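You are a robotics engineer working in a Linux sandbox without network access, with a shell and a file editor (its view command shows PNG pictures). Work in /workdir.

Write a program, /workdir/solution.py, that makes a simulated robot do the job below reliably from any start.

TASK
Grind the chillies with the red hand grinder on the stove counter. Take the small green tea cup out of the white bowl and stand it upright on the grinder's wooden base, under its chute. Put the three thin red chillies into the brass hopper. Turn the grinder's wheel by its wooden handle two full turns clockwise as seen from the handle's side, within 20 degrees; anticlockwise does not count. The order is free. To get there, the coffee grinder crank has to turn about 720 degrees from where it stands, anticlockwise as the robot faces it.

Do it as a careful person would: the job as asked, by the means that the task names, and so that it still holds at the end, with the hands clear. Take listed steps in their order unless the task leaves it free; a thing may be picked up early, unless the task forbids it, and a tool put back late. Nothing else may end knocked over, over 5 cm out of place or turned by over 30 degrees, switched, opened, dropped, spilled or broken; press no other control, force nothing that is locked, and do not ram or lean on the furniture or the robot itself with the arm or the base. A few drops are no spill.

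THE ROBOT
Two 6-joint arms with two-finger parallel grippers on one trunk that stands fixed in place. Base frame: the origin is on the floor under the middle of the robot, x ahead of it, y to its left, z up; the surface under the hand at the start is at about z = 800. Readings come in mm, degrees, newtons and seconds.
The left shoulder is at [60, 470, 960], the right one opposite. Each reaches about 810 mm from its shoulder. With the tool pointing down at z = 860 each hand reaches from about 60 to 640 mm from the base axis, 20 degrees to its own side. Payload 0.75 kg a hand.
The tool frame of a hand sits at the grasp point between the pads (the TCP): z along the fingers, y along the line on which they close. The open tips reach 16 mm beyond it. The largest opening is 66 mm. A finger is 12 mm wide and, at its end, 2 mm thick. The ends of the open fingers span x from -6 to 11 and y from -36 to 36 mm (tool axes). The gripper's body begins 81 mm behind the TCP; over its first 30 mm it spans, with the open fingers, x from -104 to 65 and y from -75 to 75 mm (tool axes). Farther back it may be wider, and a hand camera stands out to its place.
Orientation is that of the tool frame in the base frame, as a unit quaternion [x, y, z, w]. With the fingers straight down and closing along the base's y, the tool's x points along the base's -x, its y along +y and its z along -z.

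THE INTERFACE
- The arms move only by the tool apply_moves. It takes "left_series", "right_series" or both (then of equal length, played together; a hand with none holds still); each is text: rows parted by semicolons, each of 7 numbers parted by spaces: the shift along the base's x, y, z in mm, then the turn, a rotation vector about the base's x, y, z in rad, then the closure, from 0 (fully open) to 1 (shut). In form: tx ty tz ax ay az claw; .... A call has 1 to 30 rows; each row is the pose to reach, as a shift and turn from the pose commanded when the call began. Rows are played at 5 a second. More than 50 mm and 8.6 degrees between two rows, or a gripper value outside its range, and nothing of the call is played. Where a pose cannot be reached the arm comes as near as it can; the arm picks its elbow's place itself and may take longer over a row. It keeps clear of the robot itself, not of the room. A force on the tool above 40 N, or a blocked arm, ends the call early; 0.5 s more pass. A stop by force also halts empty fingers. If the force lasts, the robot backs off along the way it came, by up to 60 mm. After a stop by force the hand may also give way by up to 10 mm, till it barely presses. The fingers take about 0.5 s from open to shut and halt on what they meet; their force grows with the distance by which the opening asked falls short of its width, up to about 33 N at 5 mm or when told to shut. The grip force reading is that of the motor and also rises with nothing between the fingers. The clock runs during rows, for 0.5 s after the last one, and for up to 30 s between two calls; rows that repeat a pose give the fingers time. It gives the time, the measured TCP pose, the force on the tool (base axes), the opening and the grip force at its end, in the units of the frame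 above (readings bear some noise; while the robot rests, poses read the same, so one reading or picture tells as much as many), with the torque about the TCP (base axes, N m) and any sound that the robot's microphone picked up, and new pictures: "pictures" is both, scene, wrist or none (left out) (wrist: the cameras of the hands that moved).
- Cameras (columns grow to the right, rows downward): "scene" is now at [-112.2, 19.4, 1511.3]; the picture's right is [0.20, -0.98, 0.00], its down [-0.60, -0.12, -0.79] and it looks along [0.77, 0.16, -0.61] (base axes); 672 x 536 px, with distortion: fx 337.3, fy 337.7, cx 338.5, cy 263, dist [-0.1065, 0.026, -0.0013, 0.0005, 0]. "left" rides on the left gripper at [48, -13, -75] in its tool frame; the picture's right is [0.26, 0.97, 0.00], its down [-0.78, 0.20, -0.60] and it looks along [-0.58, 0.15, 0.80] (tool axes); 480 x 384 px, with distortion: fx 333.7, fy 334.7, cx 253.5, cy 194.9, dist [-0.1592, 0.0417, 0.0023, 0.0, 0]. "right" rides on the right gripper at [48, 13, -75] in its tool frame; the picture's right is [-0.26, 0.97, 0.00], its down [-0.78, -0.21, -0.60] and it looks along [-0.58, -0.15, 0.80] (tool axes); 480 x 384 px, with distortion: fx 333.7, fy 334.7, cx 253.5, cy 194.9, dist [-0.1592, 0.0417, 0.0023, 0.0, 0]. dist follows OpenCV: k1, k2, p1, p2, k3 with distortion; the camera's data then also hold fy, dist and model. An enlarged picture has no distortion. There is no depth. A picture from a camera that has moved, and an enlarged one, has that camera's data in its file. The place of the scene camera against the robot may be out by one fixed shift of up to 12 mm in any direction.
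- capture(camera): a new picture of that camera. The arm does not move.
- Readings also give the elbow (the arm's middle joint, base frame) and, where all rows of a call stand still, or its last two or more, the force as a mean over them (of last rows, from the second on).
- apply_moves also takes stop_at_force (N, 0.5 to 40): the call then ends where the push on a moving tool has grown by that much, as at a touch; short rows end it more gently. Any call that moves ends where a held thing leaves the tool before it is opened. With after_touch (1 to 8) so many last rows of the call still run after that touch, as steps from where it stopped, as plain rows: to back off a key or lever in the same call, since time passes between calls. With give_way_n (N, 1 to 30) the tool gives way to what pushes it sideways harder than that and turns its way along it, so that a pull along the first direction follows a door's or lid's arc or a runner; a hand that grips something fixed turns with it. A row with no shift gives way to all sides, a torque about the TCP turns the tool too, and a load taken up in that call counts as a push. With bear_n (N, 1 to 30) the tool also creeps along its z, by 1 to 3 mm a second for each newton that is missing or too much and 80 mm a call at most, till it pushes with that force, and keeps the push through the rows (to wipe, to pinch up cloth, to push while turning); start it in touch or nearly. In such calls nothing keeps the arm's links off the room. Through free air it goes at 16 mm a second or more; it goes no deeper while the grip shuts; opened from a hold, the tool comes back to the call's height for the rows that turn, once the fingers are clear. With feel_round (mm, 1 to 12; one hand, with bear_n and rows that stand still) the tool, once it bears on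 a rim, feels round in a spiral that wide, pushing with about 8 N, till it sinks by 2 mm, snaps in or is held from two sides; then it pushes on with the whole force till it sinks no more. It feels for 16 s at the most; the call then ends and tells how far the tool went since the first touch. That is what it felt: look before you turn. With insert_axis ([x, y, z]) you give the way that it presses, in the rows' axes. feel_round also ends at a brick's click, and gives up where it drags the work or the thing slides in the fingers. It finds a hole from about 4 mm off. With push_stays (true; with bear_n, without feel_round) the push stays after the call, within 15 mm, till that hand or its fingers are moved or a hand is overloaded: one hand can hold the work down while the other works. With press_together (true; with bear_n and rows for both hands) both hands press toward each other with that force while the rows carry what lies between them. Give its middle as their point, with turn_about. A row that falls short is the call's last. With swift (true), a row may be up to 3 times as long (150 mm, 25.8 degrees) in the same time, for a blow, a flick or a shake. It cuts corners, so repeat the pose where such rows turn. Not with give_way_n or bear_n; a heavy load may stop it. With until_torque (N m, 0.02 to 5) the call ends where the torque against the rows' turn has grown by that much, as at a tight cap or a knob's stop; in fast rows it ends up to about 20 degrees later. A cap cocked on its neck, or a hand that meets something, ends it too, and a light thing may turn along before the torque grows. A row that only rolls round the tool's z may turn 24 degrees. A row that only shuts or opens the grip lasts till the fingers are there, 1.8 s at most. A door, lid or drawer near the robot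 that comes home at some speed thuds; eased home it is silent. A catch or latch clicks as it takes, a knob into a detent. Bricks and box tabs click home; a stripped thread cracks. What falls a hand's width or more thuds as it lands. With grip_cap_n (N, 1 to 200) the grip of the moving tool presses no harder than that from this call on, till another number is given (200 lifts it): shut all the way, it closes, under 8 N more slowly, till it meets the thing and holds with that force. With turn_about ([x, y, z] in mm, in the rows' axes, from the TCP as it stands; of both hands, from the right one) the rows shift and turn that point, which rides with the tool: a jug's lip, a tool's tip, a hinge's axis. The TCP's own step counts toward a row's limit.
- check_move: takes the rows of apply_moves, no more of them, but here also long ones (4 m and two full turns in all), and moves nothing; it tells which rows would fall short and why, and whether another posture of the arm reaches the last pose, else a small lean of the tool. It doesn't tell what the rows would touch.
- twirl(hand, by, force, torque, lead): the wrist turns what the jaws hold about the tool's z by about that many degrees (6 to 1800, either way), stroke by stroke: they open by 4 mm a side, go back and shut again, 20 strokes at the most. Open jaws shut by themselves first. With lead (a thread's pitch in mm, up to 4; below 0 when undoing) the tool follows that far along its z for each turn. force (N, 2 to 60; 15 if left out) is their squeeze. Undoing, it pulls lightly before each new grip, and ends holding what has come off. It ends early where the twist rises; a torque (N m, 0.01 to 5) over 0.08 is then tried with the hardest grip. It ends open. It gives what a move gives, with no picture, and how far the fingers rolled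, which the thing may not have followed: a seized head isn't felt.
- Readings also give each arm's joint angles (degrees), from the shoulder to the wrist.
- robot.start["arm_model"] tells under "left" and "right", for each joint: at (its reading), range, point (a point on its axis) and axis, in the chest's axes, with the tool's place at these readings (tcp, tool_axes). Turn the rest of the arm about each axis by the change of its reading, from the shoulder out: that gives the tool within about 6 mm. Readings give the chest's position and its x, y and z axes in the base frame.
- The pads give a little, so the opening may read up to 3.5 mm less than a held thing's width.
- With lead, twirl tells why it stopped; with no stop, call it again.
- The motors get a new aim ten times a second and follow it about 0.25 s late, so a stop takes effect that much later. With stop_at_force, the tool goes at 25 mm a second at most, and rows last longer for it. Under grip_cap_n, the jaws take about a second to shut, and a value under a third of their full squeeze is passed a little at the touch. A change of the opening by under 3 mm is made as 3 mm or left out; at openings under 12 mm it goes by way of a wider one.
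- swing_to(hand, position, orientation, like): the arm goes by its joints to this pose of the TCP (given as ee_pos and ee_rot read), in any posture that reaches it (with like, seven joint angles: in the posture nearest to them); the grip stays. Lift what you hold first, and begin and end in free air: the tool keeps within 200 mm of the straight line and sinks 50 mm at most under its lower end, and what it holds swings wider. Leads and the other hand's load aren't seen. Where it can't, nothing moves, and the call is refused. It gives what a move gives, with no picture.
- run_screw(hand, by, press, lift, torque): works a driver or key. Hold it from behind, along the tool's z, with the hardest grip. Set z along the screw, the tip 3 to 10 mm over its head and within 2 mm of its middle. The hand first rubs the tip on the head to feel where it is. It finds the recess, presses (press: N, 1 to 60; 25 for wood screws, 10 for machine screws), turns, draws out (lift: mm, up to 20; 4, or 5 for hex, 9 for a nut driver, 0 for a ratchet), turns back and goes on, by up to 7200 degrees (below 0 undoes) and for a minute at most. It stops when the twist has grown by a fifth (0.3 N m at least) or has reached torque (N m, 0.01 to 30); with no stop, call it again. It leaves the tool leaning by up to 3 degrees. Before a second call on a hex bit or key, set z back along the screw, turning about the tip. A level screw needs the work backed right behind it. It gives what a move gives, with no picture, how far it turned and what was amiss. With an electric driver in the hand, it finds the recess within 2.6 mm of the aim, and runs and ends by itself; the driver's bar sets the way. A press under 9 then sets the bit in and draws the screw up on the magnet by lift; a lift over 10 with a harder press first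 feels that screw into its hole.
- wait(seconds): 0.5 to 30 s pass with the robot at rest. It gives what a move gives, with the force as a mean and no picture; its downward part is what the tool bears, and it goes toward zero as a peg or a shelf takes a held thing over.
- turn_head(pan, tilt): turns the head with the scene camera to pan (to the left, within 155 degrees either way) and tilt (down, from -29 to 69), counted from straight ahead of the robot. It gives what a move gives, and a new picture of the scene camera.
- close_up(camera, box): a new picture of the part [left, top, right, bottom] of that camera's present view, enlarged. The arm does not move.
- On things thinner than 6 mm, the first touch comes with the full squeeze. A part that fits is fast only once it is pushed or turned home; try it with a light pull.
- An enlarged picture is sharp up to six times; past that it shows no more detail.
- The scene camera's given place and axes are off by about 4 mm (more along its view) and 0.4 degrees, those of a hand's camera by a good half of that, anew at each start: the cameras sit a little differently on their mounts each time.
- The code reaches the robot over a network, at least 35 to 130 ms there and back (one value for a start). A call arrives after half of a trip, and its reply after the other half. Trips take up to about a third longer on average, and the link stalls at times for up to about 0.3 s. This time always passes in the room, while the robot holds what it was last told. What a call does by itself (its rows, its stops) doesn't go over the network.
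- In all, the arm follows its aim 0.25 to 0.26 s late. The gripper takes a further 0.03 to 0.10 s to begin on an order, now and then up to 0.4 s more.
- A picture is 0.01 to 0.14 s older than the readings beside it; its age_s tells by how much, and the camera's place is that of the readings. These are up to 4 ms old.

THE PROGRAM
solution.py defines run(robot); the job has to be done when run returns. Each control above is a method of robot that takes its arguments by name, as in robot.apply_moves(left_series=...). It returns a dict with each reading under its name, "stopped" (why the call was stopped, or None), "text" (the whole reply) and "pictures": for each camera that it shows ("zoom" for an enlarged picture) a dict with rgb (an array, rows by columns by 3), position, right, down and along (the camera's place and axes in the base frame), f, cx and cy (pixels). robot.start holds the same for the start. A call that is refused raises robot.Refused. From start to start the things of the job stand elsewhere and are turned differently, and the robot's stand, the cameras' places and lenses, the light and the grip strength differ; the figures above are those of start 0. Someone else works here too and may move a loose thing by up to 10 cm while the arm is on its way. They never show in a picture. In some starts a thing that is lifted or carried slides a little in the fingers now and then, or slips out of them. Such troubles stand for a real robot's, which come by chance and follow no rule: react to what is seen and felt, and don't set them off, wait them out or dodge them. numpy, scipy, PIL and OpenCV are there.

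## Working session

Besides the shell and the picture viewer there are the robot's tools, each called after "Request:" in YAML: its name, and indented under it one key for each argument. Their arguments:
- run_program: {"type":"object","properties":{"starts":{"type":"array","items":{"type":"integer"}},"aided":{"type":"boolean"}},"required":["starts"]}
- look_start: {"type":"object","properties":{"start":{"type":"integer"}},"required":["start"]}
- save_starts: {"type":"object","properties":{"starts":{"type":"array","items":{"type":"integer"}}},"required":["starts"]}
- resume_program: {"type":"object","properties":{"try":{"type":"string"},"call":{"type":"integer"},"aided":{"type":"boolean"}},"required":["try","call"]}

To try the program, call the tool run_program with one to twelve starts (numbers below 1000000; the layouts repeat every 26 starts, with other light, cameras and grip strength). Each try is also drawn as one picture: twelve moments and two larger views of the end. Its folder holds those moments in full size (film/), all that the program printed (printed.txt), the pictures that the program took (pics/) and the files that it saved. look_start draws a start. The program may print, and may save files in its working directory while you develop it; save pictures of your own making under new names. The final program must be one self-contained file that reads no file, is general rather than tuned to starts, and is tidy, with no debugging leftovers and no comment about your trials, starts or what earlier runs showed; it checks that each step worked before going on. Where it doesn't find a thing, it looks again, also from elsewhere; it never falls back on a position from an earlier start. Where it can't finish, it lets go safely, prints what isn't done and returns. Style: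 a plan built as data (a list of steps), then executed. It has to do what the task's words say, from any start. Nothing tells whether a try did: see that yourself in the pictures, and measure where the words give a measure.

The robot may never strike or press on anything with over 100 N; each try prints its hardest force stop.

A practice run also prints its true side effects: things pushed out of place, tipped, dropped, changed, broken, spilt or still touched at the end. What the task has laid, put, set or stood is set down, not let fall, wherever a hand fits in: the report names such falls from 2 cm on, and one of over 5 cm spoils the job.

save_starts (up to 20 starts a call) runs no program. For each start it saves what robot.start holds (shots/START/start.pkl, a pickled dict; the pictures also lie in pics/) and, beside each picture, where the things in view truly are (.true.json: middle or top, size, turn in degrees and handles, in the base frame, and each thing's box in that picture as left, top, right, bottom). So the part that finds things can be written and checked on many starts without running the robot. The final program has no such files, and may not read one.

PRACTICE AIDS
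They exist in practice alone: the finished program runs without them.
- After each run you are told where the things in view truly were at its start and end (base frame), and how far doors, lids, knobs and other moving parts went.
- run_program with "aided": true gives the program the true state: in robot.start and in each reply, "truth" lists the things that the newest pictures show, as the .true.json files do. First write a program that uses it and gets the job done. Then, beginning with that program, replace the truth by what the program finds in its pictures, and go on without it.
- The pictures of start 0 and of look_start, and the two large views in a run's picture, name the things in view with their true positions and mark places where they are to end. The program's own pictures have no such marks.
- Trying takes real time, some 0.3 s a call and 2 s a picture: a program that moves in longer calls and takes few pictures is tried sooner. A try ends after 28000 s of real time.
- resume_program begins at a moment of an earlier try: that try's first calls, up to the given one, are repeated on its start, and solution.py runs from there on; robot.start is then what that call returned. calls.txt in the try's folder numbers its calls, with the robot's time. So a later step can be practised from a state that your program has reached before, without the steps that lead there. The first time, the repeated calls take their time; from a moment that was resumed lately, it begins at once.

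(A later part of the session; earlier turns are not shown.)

```bash
cd /workdir && cat dev/c_things.py
```

```text
# ---------------------------------------------------------------- shapes

def to_segment(points, a, b):
    a, ab = np.asarray(a, float), np.subtract(b, a)
    t = np.clip((points - a) @ ab / (ab @ ab), 0, 1)
    return norm(points - a - t[..., None] * ab)


def to_block(*gaps):
    """Signed distance to a solid from the distances to its pairs of faces."""
    g = np.stack(gaps, -1)
    return norm(np.maximum(g, 0)) + np.minimum(g.max(-1), 0)


def to_drum(points, centre, radius, top):
    """Signed distance to an upright cylinder that stands on the counter."""
    return to_block(norm(points[..., :2] - centre[:2]) - radius, points[..., 2] - top)


class Lathe:
    """Signed distance to an upright turned shape, given by its (radius, height) outline."""

    def __init__(self, outline):
        solid = np.zeros((900, 500), np.uint8)
        cv2.fillPoly(solid, [np.int32(2 * np.array(outline) + (0, 100))], 1)
        self.table = (ndimage.distance_transform_edt(1 - solid) - ndimage.distance_transform_edt(solid)) / 2

    def __call__(self, points):
        r, z = 2 * norm(points[..., :2]), 2 * points[..., 2] + 100
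        r_in, z_in = np.minimum(r, 499), np.clip(z, 0, 899)
        return self.table[(z_in + 0.5).astype(int), (r_in + 0.5).astype(int)] + np.hypot(r - r_in, z - z_in) / 4


def side_lines(a, b, radius_a, radius_b, eye, count):
    """Points and directions along the two sides of a cone as seen from eye."""
    a, b = np.asarray(a, float), np.asarray(b, float)
    length = norm(b - a)
    axis = (b - a) / length
    sight = eye - a
    across = sight - (sight @ axis) * axis
    c = (radius_a + (radius_b - radius_a) * (sight @ axis) / length) / norm(across)
    if abs(c) > 0.9:
        return np.zeros((0, 6))
    u = across / norm(across)
    t, lines = (np.arange(count)[:, None] + 0.5) / count, []
    for side in (1, -1):
        n = c * u + side * np.sqrt(1 - c * c) * np.cross(axis, u)
        p, q = a + radius_a * n, b + radius_b * n
        lines.append(np.c_[p + t * (q - p), np.tile((q - p) / norm(q - p), (count, 1))])
    return np.vstack(lines)


def ring_line(centre, radius, count):
    p = ring(centre, radius, count)
    return np.c_[p, np.cross(UP, p - centre) / radius]


def tint(view):
    """Hue in degrees, saturation and brightness of a view."""
    hsv = cv2.cvtColor(cv2.GaussianBlur(view.balanced(), (0, 0), 0.6), cv2.COLOR_RGB2HSV)
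    return wrap(hsv[..., 0]), hsv[..., 1], hsv[..., 2]


def fit_edges(view, outline, guess, spread, windows=(12, 6, 3, 3), shade=0.25):
    """Refines the numbers of a model until its outline lies on the picture's edges.

    outline(numbers) gives rows of a point and a direction, and which of them can be seen.
    Gives the numbers and the share of the outline that met an edge."""
    log = np.log(cv2.GaussianBlur(view.rgb, (0, 0), 0.7).astype(np.float32) + 14)
    colour = log - (1 - shade) * log.mean(-1, keepdims=True)
    numbers, share = np.array(guess, float), 0.0
    for window in windows:
        lines, seen = outline(numbers)
        pixels = view.project(lines[:, :3])
        along = view.project(lines[:, :3] + 0.5 * lines[:, 3:]) - pixels
        normal = along[:, ::-1] * (1, -1) / (norm(along)[:, None] + 1e-9)
        seen = seen & view.inside(pixels, 3)
        if seen.sum() < 10:
            return numbers, 0.0
        steps = np.arange(-2 * window - 2, 2 * window + 3) / 2
        strip = pixels[:, None] + steps[:, None] * normal[:, None]
        side = normal[:, None, ::-1] * (1.2, -1.2)
        profile = sum(view.sample(colour, strip + k * side) for k in (-1, 0, 1)) / 3
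        slope = norm(profile[:, 2:] - profile[:, :-2])
        score = slope * np.exp(-0.5 * (steps[1:-1] / window) ** 2)
        best = score[:, 1:-1].argmax(1) + 1
        offset = steps[1:-1][best] + np.clip([peak(s[i - 1:i + 2]) for s, i in zip(slope, best)], -1, 1) / 2
        strong = seen & (slope[np.arange(len(best)), best] > 0.035)
        target = pixels + offset[:, None] * normal

        def misfit(x):
            moved = outline(x, False)[0][:, :3]
            if len(moved) != len(lines):
                moved = lines[:, :3]
            gap = ((view.project(moved) - target) * normal).sum(1)[strong]
            return np.r_[gap, (x - guess) / spread]

        fit = least_squares(misfit, numbers, loss="cauchy", f_scale=max(0.7, window / 5), max_nfev=12)
        numbers, share = fit.x, (np.abs(fit.fun[:-len(guess)]) < 1.5).sum() / seen.sum()
    return numbers, share


# ---------------------------------------------------------------- the grinder

class Grinder:
    """The grinder. Its own x points along the handle, its -y along the chute.

    The wheel's angle counts clockwise as seen from the handle's side, and is None until it has been read."""

    BASE = np.array([70.0, 100.0, 18.0])
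    COLUMN = np.array([0.0, 30.0, 0.0])
    BODY = [(40, 18), (21, 52), (21, 130), (42, 140), (42, 176), (28, 190)]
    THROAT, RIM = (25.0, 191.0), (58.0, 271.0)
    CHUTE = [(0, -5, 154), (0, -39, 149), (0, -53, 138)]
    CUP_SPOT = np.array([0.0, -52.0, 18.0])
    HUB, CRANK, GRIP = np.array([56.0, 30.0, 162.0]), 85.0, 96.0
    ROUNDED = 0.99
    SHAPE = Lathe([(0, 18)] + BODY + [THROAT, RIM, (55, 271), (26, 202), (0, 202)])

    def __init__(self, x, y, yaw, angle=None):
        self.origin, self.yaw, self.angle = np.array([x, y, COUNTER]), yaw, angle
        self.axes = turn(2, yaw)

    def world(self, points):
        return self.origin + np.asarray(points, float) @ self.axes.T

    def local(self, points):
        return (points - self.origin) @ self.axes

    def crank(self, angle, x):
        """The handle's axis at x, in own axes."""
        a = np.radians(angle)
        x, a = np.broadcast_arrays(x, a)
        return np.stack([x, self.HUB[1] - self.CRANK * np.cos(a), self.HUB[2] + self.CRANK * np.sin(a)], -1)

    def over_board(self, points):
        return (np.abs(self.local(points)) < self.BASE)[..., :2].all(-1)

    def moved(self, shift, twist):
        """The same grinder after its column has been shifted and twisted."""
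        origin = self.world(self.COLUMN) + shift - turn(2, self.yaw + twist) @ self.COLUMN
        return Grinder(*origin[:2], self.yaw + twist, self.angle)

    def to_handle(self, p):
        if self.angle is None:
            off = np.abs(norm((p - self.HUB)[..., 1:]) - self.CRANK)
        else:
            off = norm((p - self.crank(self.angle, 0.0))[..., 1:])
        return to_block(off - 12, np.abs(p[..., 0] - self.GRIP) - 32)

    def to_frame(self, p):
        """Distance of points in own axes to all that does not turn."""
        d = np.minimum(self.SHAPE(p - self.COLUMN), to_block(*np.moveaxis(np.abs(p) - self.BASE, -1, 0)))
        for a, b in zip(self.CHUTE, self.CHUTE[1:]):
            d = np.minimum(d, to_segment(p, a, b) - 13.5)
        return d

    def to_wheel(self, p, solid=True):
        d = p - self.HUB
        r = norm(d[..., 1:]) - self.CRANK
        return np.hypot(np.maximum(r, 0) if solid else r, d[..., 0]) - 7.5

    def distance(self, points, handle=True):
        p = self.local(points)
        d = np.minimum(self.to_frame(p), self.to_wheel(p))
        return np.minimum(d, self.to_handle(p)) if handle else d

    def hides(self, points, eye, margin=-0.8, start=5.0):
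        """Which of the points the grinder hides from eye."""
        sight = eye - points
        steps = np.arange(start, 420, 3.0)[:, None] / norm(sight)[:, None, None]
        p = self.local(points[:, None] + np.minimum(steps, 1) * sight[:, None])
        d = np.minimum(np.minimum(self.to_frame(p), self.to_wheel(p, False)), self.to_handle(p))
        return d.min(1) < margin

    def outline(self, eye, check=True):
        """The edges that stand out in a picture taken from eye."""
        e = self.local(eye)
        parts = [ring_line(self.COLUMN + UP * self.RIM[1], self.RIM[0], 48),
                 ring_line(self.COLUMN + UP * self.BODY[0][1], self.BODY[0][0], 24)]
        for (r0, z0), (r1, z1) in [self.BODY[1:3], self.BODY[3:5], (self.THROAT, self.RIM)]:
            parts.append(side_lines(self.COLUMN + UP * z0, self.COLUMN + UP * z1, r0, r1, e, 8))
        for axis, side in ((0, 1), (0, -1), (1, 1), (1, -1)):
            line = np.zeros((20, 6))
            line[:, axis], line[:, 4 - axis] = side * self.BASE[axis], 1
            line[:, 1 - axis] = np.linspace(-0.92, 0.92, 20) * self.BASE[1 - axis]
            line[:, 2] = 0.8 if side * e[axis] > self.BASE[axis] else self.BASE[2] - 0.8
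            parts.append(line)
        rim = ring(self.HUB, self.CRANK - 0.7, 36, axis=0)
        along = np.cross([1, 0, 0], rim - self.HUB) / self.CRANK
        out = np.cross(along, e - rim)
        parts += [np.c_[rim + side * 7 * out / norm(out)[:, None], along] for side in (1, -1)]
        lines = np.vstack(parts)
        seen = ~self.hides(self.world(lines[:, :3]), eye) if check else None
        return np.c_[self.world(self.ROUNDED * lines[:, :3]), lines[:, 3:] @ self.axes.T], seen


def grinder_colours(view):
    """How red, how brassy and how wooden each pixel is."""
    hue, sat, val = tint(view)
    rich = np.clip((sat - 0.3) / 0.2, 0, 1) * (val > 0.08)
    return (rich * (hue > -15) * (hue < 13), rich * (hue > 17) * (hue < 50),
            rich * (hue > 12) * (hue < 36) * (val < 1.6))


def spot_grinder(view):
    """A first guess at the grinder's place and turn from its colours, or None."""
    red, brass, wood = grinder_colours(view)
    plain = 1 - np.maximum(red, brass)

    def share(image, points):
        pixels = view.project(points)
        return (view.sample(image, pixels) * view.inside(pixels)).mean(-1)

    x, y = grid(np.arange(-700, 1000, 8), np.arange(-1200, 1200, 8))
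    feet = np.c_[x, y, np.full_like(x, COUNTER)]
    pixels = view.project(feet + UP * 255)
    inside = view.inside(pixels)
    feet = feet[inside][brass[tuple(np.int32(pixels[inside]).T[::-1])] > 0.3][:30000]
    if not len(feet):
        return None
    hopper = np.vstack([ring(UP * 271, 48, 12), ring(UP * 235, 30, 6)])
    body = np.vstack([ring(UP * 150, 26, 6), ring(UP * 25, 20, 6), [UP * 70, UP * 100]])
    score = share(brass, feet[:, None] + hopper) + share(red, feet[:, None] + body)
    score += 0.5 * share(plain, feet[:, None] + ring(UP * 271, 70, 16))
    bx, by = grid([-60, -30, 0, 30, 60], [-90, -65, -40, 70, 90])
    board = np.c_[bx, by, np.full_like(bx, 18)]
    around = np.array([(s * 88, v, 9) for s in (1, -1) for v in (-90, -45, 0, 45, 90)]
                      + [(v, s * 120, 9) for s in (1, -1) for v in (-60, -20, 20, 60)], float)
    wheel = ring(Grinder.HUB, Grinder.CRANK, 20, axis=0)
    yaws = np.arange(-180, 180, 4.0)
    best = (0.0, None)
    for i in np.argsort(-score)[:14]:
        def at(points):
            return feet[i] + (points - Grinder.COLUMN) @ turn(2, yaws).transpose(0, 2, 1)
        fit = score[i] + share(wood, at(board)) + share(1 - wood, at(around)) + 0.7 * share(red, at(wheel))
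        k = fit.argmax()
        if fit[k] > best[0]:
            best = (fit[k], Grinder(*at(np.zeros((1, 3)))[k, 0, :2], yaws[k]))
    return best[1] if best[0] > 3.3 else None


def fit_grinder(view, hidden, guess, lift=0.01):
    """The grinder fitted to a picture, how much too low the camera's height reads, and the quality."""
    def outline(n, check=True):
        lines, seen = Grinder(*n[:3], guess.angle).outline(view.position + UP * n[3], check)
        lines[:, 2] -= n[3]
        return lines, check and seen & (view.sample(hidden, view.project(lines[None, :, :3]))[0] == 0)

    scale = view.focal[0] / norm(view.position - guess.origin)
    windows = [int(np.clip(w * scale, 3, 22)) for w in (14, 8, 4, 2, 2)]
    n, share = fit_edges(view, outline, [*guess.origin[:2], guess.yaw, 0], np.array([30, 30, 15, lift]), windows)
    return Grinder(*n[:3], guess.angle), n[3], share
```

```bash
cd /workdir && cat dev/d_loose.py
```

```text
def crank_angle(view, hidden, grinder, within):
    """The wheel's angle in a picture, from its wooden handle and its spokes, or None if they are hidden."""
    red, _, wood = grinder_colours(view)
    angles = (grinder.angle or 0.0) + np.arange(-within, within + 0.1, 1.0)
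    eye = grinder.local(view.position)
    xs, rs = np.array([76.0, 86, 96, 106, 116, 122]), np.array([9.5, 11.5, 11.5, 11.5, 11.0, 9.0])
    core = grinder.crank(angles[:, None], xs)
    side = np.cross(core - eye, [1, 0, 0])
    side *= rs[:, None] / norm(side)[..., None]
    steps = np.arange(8, 300, 4.0)[:, None]

    def seen(points):
        sight = (eye - points) / norm(eye - points)[..., None]
        p = points[..., None, :] + steps * sight[..., None, :]
        free = np.minimum(grinder.to_frame(p), grinder.to_wheel(p, False)).min(-1) > 1
        return free & view.inside(view.project(grinder.world(points))) & (value(hidden, points) == 0)

    def value(image, points):
        return view.sample(image, view.project(grinder.world(points)))

    def evidence(image, inner, outer):
        """Colour inside a part that is missing just beside it."""
        return ((value(image, inner) - value(image, outer)) * (seen(inner) & seen(outer))).sum(1)

    score = handle = sum(evidence(wood, core + k * a * side, core + k * b * side)
                         for k in (1, -1) for a, b in ((0.75, 1.25), (0.3, 1.7)))
    for spoke, half in ((0, 7.0), (72, 4.5), (144, 4.5), (216, 4.5), (288, 4.5)):
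        out = (grinder.crank(angles + spoke, grinder.HUB[0]) - grinder.HUB)[:, None] / grinder.CRANK
        core = grinder.HUB + out * np.array([32.0, 48, 64])[:, None]
        side = np.cross(core - eye, out)
        side /= norm(side)[..., None]
        score = score + sum(evidence(red, core + k * 0.5 * half * side, core + k * (half + 4) * side) for k in (1, -1))
    score = ndimage.gaussian_filter1d(score, 1.0)
    best = int(score.argmax())
    rivals = score[np.abs(wrap(angles - angles[best])) > 20]
    plain = score[best] > 13 and handle[best] > 5 if within > 35 else score[best] > 7
    if not plain or score[best] < rivals.max(initial=0) + 2 or best in (0, len(angles) - 1):
        return None
    return angles[best] + peak(score[best - 1:best + 2])


# ---------------------------------------------------------------- cup, bowl and chillies

class Cup:
    """The tea cup: the middle of its foot, and its axis."""

    WALL = [(18.0, 0.0), (27.0, 18.0), (30.0, 45.0)]
    RADIUS, HEIGHT = WALL[-1]

    def __init__(self, foot, axis=UP):
        self.foot, self.axis = np.array(foot, float), np.array(axis, float)
        self.axes = turn(2, bearing(self.axis)) @ turn(1, np.degrees(np.arccos(np.clip(self.axis[2], -1, 1))))

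    @property
    def middle(self):
        return self.foot + self.axis * self.HEIGHT / 2

    @property
    def top(self):
        return self.foot + self.axis * self.HEIGHT

    @property
    def upright(self):
        return self.axis[2] > 0.96

    @property
    def lying(self):
        return self.axis[2] < 0.8

    def hoops(self, count=36):
        return self.foot + np.vstack([ring(UP * z, r, count) for r, z in self.WALL]) @ self.axes.T

    def distance(self, points):
        d = points - self.middle
        along = d @ self.axis
        return to_block(norm(d - along[..., None] * self.axis) - self.RADIUS, np.abs(along) - self.HEIGHT / 2)


def cup_colour(view):
    """Which pixels have the cup's grey green."""
    hue, sat, val = tint(view)
    green = (np.abs(wrap(hue - 140)) < 55) & (sat > 0.075) & (sat < 0.6) & (val > 0.15)
    return cv2.morphologyEx(green.astype(np.uint8), cv2.MORPH_OPEN, np.ones((3, 3), np.uint8))


def cup_fit(view, green, hidden, guess, free):
    """Fits the cup's outline to the edge of its green patch.

    free is the spread allowed for its place and for its lean; gives the cup and the share of its patch explained."""
    contour = max(cv2.findContours(green, cv2.RETR_EXTERNAL, cv2.CHAIN_APPROX_NONE)[0], key=len)[:, 0]
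    contour = contour[view.inside(contour, 2) & (hidden[contour[:, 1], contour[:, 0]] == 0)]
    contour = contour[::1 + len(contour) // 150].astype(float)
    scale = view.focal[0] / norm(guess.middle - view.position)
    if len(contour) < 20:
        return guess, 0.0

    def cup(n):
        axis = rotmat(np.radians(n[3:])) @ guess.axis
        return Cup(guess.middle + n[:3] - axis * Cup.HEIGHT / 2, axis)

    def hull(n):
        return cv2.convexHull(view.project(cup(n).hoops()).astype(np.float32))[:, 0].astype(float)

    def misfit(n):
        corners = hull(n)
        edges = np.roll(corners, -1, 0) - corners
        normal = edges[:, ::-1] * (1, -1) / (norm(edges)[:, None] + 1e-9)
        out = ((contour[:, None] - corners) * normal).sum(-1).max(1) + 0.4
        return np.r_[np.where(out > 0, out, -np.log1p(np.abs(out))) * min(1.0, 2 / scale), n / free]

    n = np.zeros(6)
    for softness in (6.0, 0.8):
        n = least_squares(misfit, n, loss="cauchy", f_scale=softness, diff_step=None, jac=slopes(misfit),
                          max_nfev=25).x
    drawn = cv2.fillConvexPoly(np.zeros_like(green), np.int32(np.round(hull(n))), 1) > 0
    either = (drawn & (hidden == 0)) | (green > 0)
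    return cup(n), (drawn & (green > 0)).sum() / max(either.sum(), 1)


def rim_contrast(view, hidden, tops, axes):
    """How well a cup's bright rim stands out in a view, for each place and set of axes that it may have."""
    light = np.log(cv2.GaussianBlur(view.rgb[..., 1].astype(np.float32), (0, 0), 0.6) + 10)
    circle = ring((0, 0, 0), 1.0, 48) @ np.swapaxes(axes, -1, -2)
    inner, rim, outer = (view.project(tops[:, None] + r * circle) for r in (25.0, 28.5, 32.0))
    seen = view.inside(rim, 3) & (view.sample(hidden, rim) == 0) & (view.sample(hidden, inner) == 0)
    bright = view.sample(light, rim)
    step_in, step_out = bright - view.sample(light, inner), bright - view.sample(light, outer)
    return ((np.clip(step_in, -0.2, 0.2) + np.clip(step_out, 0, 0.1)) * seen).sum(1) / np.maximum(seen.sum(1), 20)


def rim_fit(view, hidden, guess, reach):
    """Shifts a cup level until its rim lies on the picture's; gives it and the rim's contrast."""
    top, contrast = guess.top, 0.0
    for span, step in ((reach, 1.0), (1.0, 0.25)):
        x, y = grid(*[np.arange(-span, span + 0.01, step)] * 2)
        tops = top + np.c_[x, y, 0 * x]
        score = rim_contrast(view, hidden, tops, guess.axes)
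        top, contrast = tops[score.argmax()], score.max()
    return Cup(top - Cup.HEIGHT * guess.axis, guess.axis), contrast


def without_reflections(view, green, hidden):
    """The cup's patch drawn anew, halfway between its own greenness and that of its surroundings."""
    chroma = cv2.GaussianBlur(view.balanced(), (0, 0), 0.8) @ np.float32([-1, 1, 0])
    away = ndimage.distance_transform_edt(green == 0) / np.sqrt(green.sum())
    around = (away > 0.1) & (away < 0.4) & (hidden == 0)
    level = (np.median(chroma[green > 0]) + np.median(chroma[around])) / 2 if around.any() else 0.0
    return next(patches(ndimage.binary_opening((chroma > level) & (away < 0.4) & (hidden == 0)), 100), green)


def fallen_fit(view, green, hidden, spot, ground):
    """The cup that best explains a green patch near spot, resting in any attitude; and the quality of the fit.

    ground(points) gives the height of what lies under them."""
    edge, ways = pixels_of(green > cv2.erode(green, None, borderValue=0)), ring((0, 0, 0), 1.0, 32)[:, :2].T
    extent, tips = (edge @ ways).max(0) + 0.5, edge[(edge @ ways).argmax(0)]
    plain = view.inside(tips, 3) & ~view.touches(hidden, tips[None])[0]
    shape, scale = Cup(-UP * Cup.HEIGHT / 2).hoops(20), view.focal[0] / norm(spot - view.position)

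    def rated(n):
        """Each row of n holds the middle's x and y, how far it is off the ground, and the lean as a rotation."""
        axes = rotmat(np.radians(np.c_[n[:, 3:], 0 * n[:, 0]]))
        hoops = n[:, None, :3] + shape @ axes.transpose(0, 2, 1)
        lift = ((ground(hoops) - hoops[..., 2]).max(1) + n[:, 2])[:, None] * UP
        beyond = ((view.project(hoops + lift[:, None]) @ ways).max(1) - extent) / scale
        miss = np.minimum(np.where(plain, np.abs(beyond), np.maximum(-beyond, 0)), 6).mean(1)
        tops = n[:, :3] + lift + axes[..., 2] * Cup.HEIGHT / 2
        open_to_view = ((view.position - tops) * axes[..., 2]).sum(1) > 0.1 * norm(view.position - tops)
        rim = np.where(open_to_view, rim_contrast(view, hidden, tops, axes), 0.1)
        unsteady = (n[:, 2] / 6) ** 2 + np.maximum(lift[:, 2] - spot[2] - 6, 0) / 6
        return 10 * rim - miss - unsteady, tops, axes[..., 2]

    chance = np.random.default_rng(0)
    n = np.r_[spot[:2], 0, 0, 0] + chance.uniform(-1, 1, (4000, 5)) * (14, 14, 2, 105, 105)
    for size in 0.75 ** np.arange(10):
        n = n[np.argsort(-rated(n)[0])[:int(15 + 100 * size)]]
        n = np.vstack([n, np.repeat(n, 12, 0) + size * chance.normal(0, (3, 3, 2, 9, 9), (12 * len(n), 5))])
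    quality, top, axis = max(zip(*rated(n)), key=lambda fit: fit[0])
    return Cup(top - Cup.HEIGHT * axis, axis), (quality + 1.2) * (plain.mean() > 0.6)


def slopes(function, step=0.15):
    """Coarse differences, for functions that are slightly rough."""
    return lambda n: np.stack([(function(n + d) - function(n - d)) / (2 * step) for d in step * np.eye(len(n))], -1)


def patches(mask, least):
    """The connected patches of a mask that have at least so many pixels, the largest first."""
    count, labels, stats, _ = cv2.connectedComponentsWithStats(mask.astype(np.uint8))
    for i in 1 + np.argsort(-stats[1:, cv2.CC_STAT_AREA])[:12]:
        if stats[i, cv2.CC_STAT_AREA] >= least:
            yield (labels == i).astype(np.uint8)


def pixels_of(mask):
    return np.argwhere(mask)[:, ::-1].astype(float)


class Bowl:
    """The white bowl."""

    RADIUS, HEIGHT, FLOOR = 85.0, 72.0, 14.0
    SHAPE = Lathe([(0, 0), (36, 0), (37, 10), (55, 25), (73, 48), (86, 72), (81, 72), (65, 48), (46, 26),
                   (28, 14), (0, 14)])

    def __init__(self, centre):
        self.centre = np.array([centre[0], centre[1], COUNTER])

    def distance(self, points):
        return self.SHAPE(points - self.centre)

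    def hoops(self):
        return np.vstack([ring(self.centre + UP * z, r, 24) for r, z in ((37, 0), (60, 28), (86, 72))])

    def ground(self, points):
        """The height of its inside under these points."""
        return COUNTER + np.interp(norm((points - self.centre)[..., :2]), (28, 46, 65, 81), (14, 26, 48, 72))

    def holds(self, point):
        return norm((point - self.centre)[:2]) < 60


def fit_bowl(view, near, hidden):
    """The bowl whose rim is seen around that place, or None."""
    def outline(n, check=True):
        lines = ring_line(np.r_[n, COUNTER + Bowl.HEIGHT], Bowl.RADIUS, 60)
        return lines, view.sample(hidden, view.project(lines[None, :, :3]))[0] == 0

    scale = view.focal[0] / norm(near - view.position)
    windows = [int(np.clip(w * scale, 3, 26)) for w in (16, 8, 3)]
    n, share = fit_edges(view, outline, near[:2], np.array([30.0, 30.0]), windows, shade=1.0)
    inner = view.project(ring(np.r_[n, COUNTER + 60], 62, 40)[None])
    _, sat, val = tint(view)
    white = view.sample(np.float32((val > 1.3) & (sat < 0.22)), inner)
    white = white[view.inside(inner) & (view.sample(hidden, inner) == 0)]
    return Bowl(n) if share > 0.3 and len(white) > 5 and white.mean() > 0.45 else None


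class Chilli:
    """A chilli that lies flat: its middle, the way from its thick end to its tip, and whether all of it was seen."""

    RADIUS = 4.5

    def __init__(self, middle, way, whole=True):
        self.middle, self.way, self.whole = np.array(middle, float), np.array(way, float), whole
        self.put_off = 0

    def distance(self, points):
        return to_segment(points, self.middle - 25 * self.way, self.middle + 25 * self.way) - 5


def find_chillies(view, hidden, floor, pieces):
    """The chillies in this view; floor(point) gives the height of what lies under a point.

    A part of one counts where it ends at something that is known to hide it; with pieces, it counts anywhere."""
    hue, sat, val = tint(view)
    red, found = (np.abs(hue) < 13) & (sat > 0.55) & (val > 0.3), []
    ground = ((sat < 0.4) | ((hue > 13) & (hue < 40))) & (val > 0.15)
    count, labels, stats, _ = cv2.connectedComponentsWithStats((red & (hidden == 0)).astype(np.uint8))
    for i in 1 + np.flatnonzero(stats[1:, cv2.CC_STAT_AREA] >= 10):
        patch = (labels == i).astype(np.uint8)
        pixels = pixels_of(patch)
        spots = view.on_level(pixels, floor(view.on_level(pixels.mean(0), COUNTER + 20)) + Chilli.RADIUS)
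        away = spots.mean(0) - view.position
        if norm(away) > 4 * -away[2] or np.ptp(spots, axis=0).max() > 85:
            continue
        scale = view.focal[0] / norm(away)
        way = np.linalg.svd(spots - spots.mean(0), full_matrices=False)[2][0]
        across = np.cross(UP, way)
        along = (spots - spots.mean(0)) @ way
        length = np.ptp(along)
        width = 4 * ((spots @ across).std()) * -away[2] / np.hypot(away[2], away @ across)
        size = 2 * int(2 + 3 * scale) + 1
        border = cv2.dilate(patch, np.ones((size, size), np.uint8)) > cv2.dilate(patch, np.ones((3, 3), np.uint8))
        whole = not (border & (hidden > 0)).any() and view.inside(pixels, 2).all()
        whole, border = (whole and (length > 52 or not pieces)) or length > 57, border & (hidden == 0)
        if not (46 if whole else 14) < length < 80 or not 3.5 < width < 13 + 2 / scale:
            continue
        if not border.any() or ground[border].mean() < 0.8 or np.percentile(sat[patch > 0], 75) < 0.7:
            continue
        ends = spots.mean(0) + np.outer([along.min(), along.max()], way)
        bulk = (norm(spots - view.position) / norm(away)) ** 3
        if np.average(along, weights=bulk) > (along.min() + along.max()) / 2:
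            way, ends = -way, ends[::-1]
        blunt = Chilli.RADIUS * abs(away @ way) / -away[2]
        found.append(Chilli(ends.mean(0) + 0.35 * blunt * way, way, whole))
    return found


def red_lids(view, hidden):
    """The tops of the tall jars, known by their bright red lids."""
    hue, sat, val = tint(view)
    red = cv2.morphologyEx(np.uint8((np.abs(hue) < 13) & (sat > 0.6) & (val > 0.5) & (hidden == 0)),
                           cv2.MORPH_OPEN, np.ones((3, 3), np.uint8))

    def outline(n, check=True):
        top, low = (ring_line(np.r_[n, COUNTER + z], 48.0, 32) for z in (227, 204))
        far = (top[:, :2] - n) @ (n - view.position[:2]) > 0
        lines = np.vstack([top, low])
        return lines, np.r_[far, ~far] & (view.sample(hidden, view.project(lines[None, :, :3]))[0] == 0)

    for patch in patches(red, 60):
        spots = view.on_level(pixels_of(patch), COUNTER + 227)
        if 55 < np.ptp(spots, axis=0).max() < 150 and np.linalg.eigvalsh(np.cov(spots.T))[1] > 64:
            n, share = fit_edges(view, outline, spots.mean(0)[:2], np.array([40.0, 40.0]), (10, 8, 4, 3), shade=0.05)
            if share > 0.55:
                yield np.r_[n, COUNTER + 227]


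def red_bottles(view, hidden):
    """The tops of bottles that may stand where the broad red patches of a view begin."""
    hue, sat, val = tint(view)
    red = cv2.morphologyEx(np.uint8((np.abs(hue) < 13) & (sat > 0.6) & (val > 0.25) & (hidden == 0)),
                           cv2.MORPH_OPEN, np.ones((5, 5), np.uint8))
    for patch in patches(red, 40):
        away = (view.on_level(pixels_of(patch), COUNTER) - view.position)[:, :2]
        front = away[norm(away) < norm(away).min() + 15].mean(0)
        yield np.r_[view.position[:2] + front * (1 + 38 / norm(front)), COUNTER + 245]
```

```bash
cd /workdir && cat dev/e_arm.py
```

```text
# ---------------------------------------------------------------- the arms

OPENING = 66.0
LOW = np.array([-175.0, -104, 2, -175, -105, -175])
HIGH = np.array([175.0, 70, 178, 175, 126, 175])
UPPER_ARM, FOREARM, HAND = np.array([60.0, 0, 300]), 300.0, 200.0
STRETCH = 598.0


class Kinematics:
    """One arm's geometry, with the errors that its camera has shown so far."""

    SPREAD = np.r_[[9.0] * 3, 1.0, 1.0, 1.2, 2.5, 1.5, 2.5, [1.5] * 3, [0.25] * 3]

    def __init__(self, hand, start):
        model = start["arm_model"][hand]
        self.hand = hand
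        self.sign = np.sign(model["axis"][0][2])
        self.shoulder = np.add(start["chest position"], model["point"][1])
        tool, view = Rotation.from_quat(start[hand + "_ee_rot"]).as_matrix(), View(start["pictures"][hand])
        self.lens, self.lens_axes = (view.position - start[hand + "_ee_pos"]) @ tool, view.axes @ tool
        self.rest = np.delete(np.array(start[hand + "_joint angles"], float), 2)
        self.errors = np.zeros(15)
        self.looked, self.sightings = [], []
        self.nudge = np.zeros(3)

    def chain(self, q):
        """TCP, tool axes, elbow, wrist and forearm axes of the ideal arm."""
        q = np.asarray(q, float)
        upper = turn(2, self.sign * q[..., 0]) @ turn(1, q[..., 1])
        elbow = self.shoulder + upper @ UPPER_ARM
        fore = upper @ turn(1, q[..., 2]) @ turn(2, self.sign * q[..., 3])
        wrist = elbow + FOREARM * fore[..., 2]
        tool = fore @ turn(1, q[..., 4]) @ turn(2, self.sign * q[..., 5])
        return wrist + HAND * tool[..., 2], tool, elbow, wrist, fore

    def links(self, q):
        """The same for the real arm, when its motors read q."""
        tcp, tool, elbow, wrist, fore = self.chain(q + self.errors[3:9])
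        shift = self.errors[:3] + self.nudge
        return tcp + shift, tool, elbow + shift, wrist + shift, fore

    def pose(self, q):
        return self.links(q)[:2]

    def solve(self, tcp, tool, flip):
        """Motor angles for true poses, with the wrist bent one way or the other, and their room to spare."""
        w = tcp - self.errors[:3] - self.nudge - HAND * tool[..., 2] - self.shoulder
        span, upper = norm(w), norm(UPPER_ARM)
        lean = np.degrees(np.arctan2(UPPER_ARM[0], UPPER_ARM[2]))

        def corner(a, b, opposite):
            return np.degrees(np.arccos(np.clip((a * a + b * b - opposite ** 2) / (2 * a * b), -1, 1)))

        shoulder = np.degrees(np.arctan2(norm(w[..., :2]), w[..., 2])) - corner(span, upper, FOREARM) - lean
        elbow = 180 - corner(upper, FOREARM, span) + lean
        m = np.swapaxes(turn(2, bearing(w)) @ turn(1, shoulder + elbow), -1, -2) @ tool
        q = np.stack([self.sign * bearing(w), shoulder, elbow,
                      self.sign * np.degrees(np.arctan2(flip * m[..., 1, 2], flip * m[..., 0, 2])),
                      flip * np.degrees(np.arccos(np.clip(m[..., 2, 2], -1, 1))),
                      self.sign * np.degrees(np.arctan2(flip * m[..., 2, 1], -flip * m[..., 2, 0]))], -1)
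        q = q - self.errors[3:9]
        return q, np.minimum(np.minimum(q - LOW, HIGH - q).min(-1), STRETCH - span)

    def nearest(self, tcp, tool, like):
        """The motor angles for one true pose that differ least from like."""
        options = [self.solve(tcp, tool, flip)[0] for flip in (1, -1)]
        return min(options, key=lambda q: np.abs(q - like).sum())

    def camera(self, q, errors):
        """Where the hand's camera is with these errors."""
        tcp, tool = self.chain(q + errors[3:9])[:2]
        return (tcp + errors[:3] + tool @ (self.lens + errors[9:12]),
                self.lens_axes @ (tool @ rotmat(np.radians(errors[12:]))).T)

    def learn(self, q, view, covariance):
        """Takes in one sighting of the camera's true place, and fits the errors to all of them."""
        slack = np.diag([0.9 ** 2] * 3 + [0.15 ** 2] * 3)
        weight = np.linalg.cholesky(np.linalg.inv(covariance + slack)).T
        self.sightings.append((q, view.position, view.axes, weight))

        def gap(sighting, errors):
            position, axes = self.camera(sighting[0], errors)
            return np.r_[sighting[1] - position, np.degrees(rotvec(sighting[2].T @ axes))]

        def misfit(errors):
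            return np.concatenate([s[3] @ gap(s, errors) for s in self.sightings[-40:]] + [errors / self.SPREAD])

        self.errors = least_squares(misfit, self.errors, loss="soft_l1", f_scale=2.0, max_nfev=8).x
        rest = slack @ np.linalg.solve(covariance + slack, gap(self.sightings[-1], self.errors))
        tcp = self.chain(q + self.errors[3:9])[0] + self.errors[:3]
        self.nudge = np.clip(rest[:3] + np.cross(np.radians(rest[3:]), tcp - view.position), -3, 3)

    def lag(self, q):
        """How far each joint ends from its command, after moving up and after moving down."""
        tcp, _, _, wrist, _ = self.chain(q)
        lever = (norm((tcp - self.shoulder)[:2]) + norm((wrist - self.shoulder)[:2])) / 2
        return (np.array([-0.18, 0.002 * lever - 0.65, -0.17, -0.2, -0.15, -0.25]),
                np.array([0.18, 0.004 * lever + 0.55, 0.68, 0.2, 0.28, 0.25]))


class Arm(Kinematics):
    """Moves one arm so that it truly gets where it is sent."""

    def __init__(self, robot, hand):
        super().__init__(hand, robot.start)
        self.robot = robot
        self.take(robot.start)
        self.command, self.claw = None, 0.0

    def take(self, reply):
        """Reads the arm's state from a reply; the TCP's reading is finer than the joints'."""
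        self.reply = reply
        self.read_pose = (np.array(reply[self.hand + "_ee_pos"], float),
                          Rotation.from_quat(reply[self.hand + "_ee_rot"]).as_matrix())
        joints = np.delete(np.array(reply[self.hand + "_joint angles"], float), 2)

        def misfit(q):
            tcp, tool = self.chain(q)[:2]
            return np.r_[tcp - self.read_pose[0], 200 * rotvec(tool @ self.read_pose[1].T), 0.3 * (q - joints)]

        self.q = least_squares(misfit, joints, max_nfev=6).x
        self.width = reply[self.hand + "_width"]
        self.force = np.array(reply[self.hand + "_force"], float)

    @property
    def tcp(self):
        return self.pose(self.q)[0]

    @property
    def tool(self):
        return self.pose(self.q)[1]

    def swing(self, q):
        """Goes to q joint by joint; this also tells anew what pose is commanded."""
        tcp, tool = self.chain(q)[:2]
        try:
            self.take(self.robot.swing_to(hand=self.hand, position=tcp.tolist(), like=np.insert(q, 2, 0).tolist(),
                                          orientation=Rotation.from_matrix(tool).as_quat().tolist()))
        except self.robot.Refused as refusal:
            raise Trouble(f"the {self.hand} arm cannot swing there: {refusal}")
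        self.command = None if self.reply["stopped"] else q

    def hold_still(self):
        if self.command is None:
            self.swing(self.q - np.mean(self.lag(self.q), axis=0))
        if self.command is None:
            raise Trouble(f"the {self.hand} arm is blocked")

    def relax(self):
        """Stops pushing: the pose that the arm has becomes the commanded one."""
        self.command = None
        self.hold_still()

    def play(self, commands, **options):
        """Plays joint commands as rows, in as many calls as it takes."""
        self.hold_still()
        commands = np.vstack([self.steps(pair, 28.0) for pair in zip([self.command, *commands], commands)])
        for first in range(0, len(commands), 30):
            part = commands[first:first + 30]
            (p0, r0), (p, r) = self.chain(self.command)[:2], self.chain(part)[:2]
            rows = np.c_[p - p0, rotvec(r @ r0.T), np.full(len(part), self.claw)]
            series = ";".join(" ".join(f"{v:.5f}" for v in row) for row in rows)
            try:
                self.take(self.robot.apply_moves(**{self.hand + "_series": series}, pictures="none", **options))
            except self.robot.Refused as refusal:
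                raise Trouble(f"the {self.hand} arm cannot move so: {refusal}")
            self.command = None if self.reply["stopped"] else part[-1]
            if self.reply["stopped"]:
                raise Trouble(f"the {self.hand} arm was stopped: {self.reply['stopped']}")

    def steps(self, path, stride):
        """Cuts a path of joint angles into steps in which no part of the hand goes farther than stride."""
        fine = [path[0]]
        for a, b in zip(path, path[1:]):
            fine += list(np.linspace(a, b, 2 + int(2 * np.abs(b - a).max()))[1:])
        fine = np.array(fine)
        tcp, tool, _, wrist, _ = self.chain(fine)
        spin = norm(rotvec(tool[1:] @ tool[:-1].transpose(0, 2, 1)))
        length = np.max([norm(np.diff(tcp, axis=0)), norm(np.diff(wrist, axis=0)), 200 * spin,
                         3 * np.abs(np.diff(fine, axis=0)).max(1)], axis=0)
        gone = np.r_[0, np.cumsum(length + 1e-6)]
        at = np.linspace(0, gone[-1], 2 + int(gone[-1] / stride))[1:]
        return np.stack([np.interp(at, gone, joint) for joint in fine.T], -1)

    def leads(self, goals, dead=0.03):
        """The commands that bring the sticky joints along these goals."""
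        self.hold_still()
        commands, at, lead = [], self.q, self.command - self.q
        for goal in goals:
            up, down = self.lag(goal)
            lead = np.where(goal - at > dead, -up, np.where(goal - at < -dead, -down, lead))
            at = np.where(np.abs(goal - at) > dead, goal, at)
            commands.append(np.clip(at + lead, LOW + 0.3, HIGH - 0.3))
        return commands

    def follow(self, path, stride=20.0, **options):
        """Goes along a path of joint angles. A nearly straight wrist is passed joint by joint."""
        goals = self.steps([self.q, *path], stride)
        straight = np.abs(goals[:, 4]) < 7
        for part in np.split(np.arange(len(goals)), np.flatnonzero(np.diff(straight)) + 1):
            if straight[part[0]] and np.ptp(np.vstack([self.q, goals[part]])[:, 3]) + 20 * (stride > 15) > 15:
                for i in [*part[2:-1:3], part[-1]]:
                    self.swing(self.leads(goals[i:i + 1])[0])
            else:
                self.play(self.leads(goals[part]), **options)

    def line(self, tcp, tool):
        """Joint angles along the straight way to a true pose."""
        p0, r0 = self.pose(self.q)
        spin, path = rotvec(tool @ r0.T), [self.q]
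        for t in np.linspace(0, 1, 2 + int(max(norm(tcp - p0), 200 * norm(spin)) / 8))[1:]:
            path.append(self.nearest(p0 + t * (tcp - p0), rotmat(t * spin) @ r0, path[-1]))
        if norm(self.pose(path[-1])[0] - tcp) > 4 or (path < LOW - 3).any() or (path > HIGH + 3).any():
            raise Trouble(f"the {self.hand} arm does not reach that far")
        return path[1:]

    def settle(self, tcp, tool, within, tries=4):
        """Corrects what the joints' friction has left over, without pressing hard on what may be in the way."""
        goal = self.nearest(tcp, tool, self.q)
        up, down = self.lag(goal)
        for _ in range(tries):
            if norm(self.tcp - tcp) < within:
                break
            self.hold_still()
            error, lag = goal - self.q, self.q - self.command
            lag = np.where(error > 0, np.clip(lag, up - 0.6, up), np.clip(lag, down, down + 0.6))
            self.play([np.where(np.abs(error) > 0.05, goal - lag, self.command)] * 2)

    def go(self, tcp, tool=None, stride=10.0, within=None, tries=4):
        tool = self.tool if tool is None else tool
        self.follow(self.line(tcp, tool), stride)
        if within:
            self.settle(tcp, tool, within, tries)

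    def grip(self, width, cap=200.0):
        """Brings the fingers to that opening, pressing no harder than cap; gives the opening reached."""
        self.hold_still()
        self.claw = 1 - width / OPENING
        self.play([self.command] * (1 if width else 3), grip_cap_n=cap)
        return self.width

    def look(self, counter):
        """A picture of the hand's camera, placed as well as is known; the arm learns from it."""
        view = View(self.robot.capture(camera=self.hand)["pictures"][self.hand], self)
        view.position, view.axes = self.camera(self.q, self.errors)
        covariance = counter.locate(view, 45 if len(self.sightings) < 3 else 20)
        if covariance is not None:
            self.learn(self.q, view, covariance)
        view.position, view.axes = self.camera(self.q, self.errors)
        view.position = view.position + self.nudge
        self.looked.append(self.q)
        return view
```

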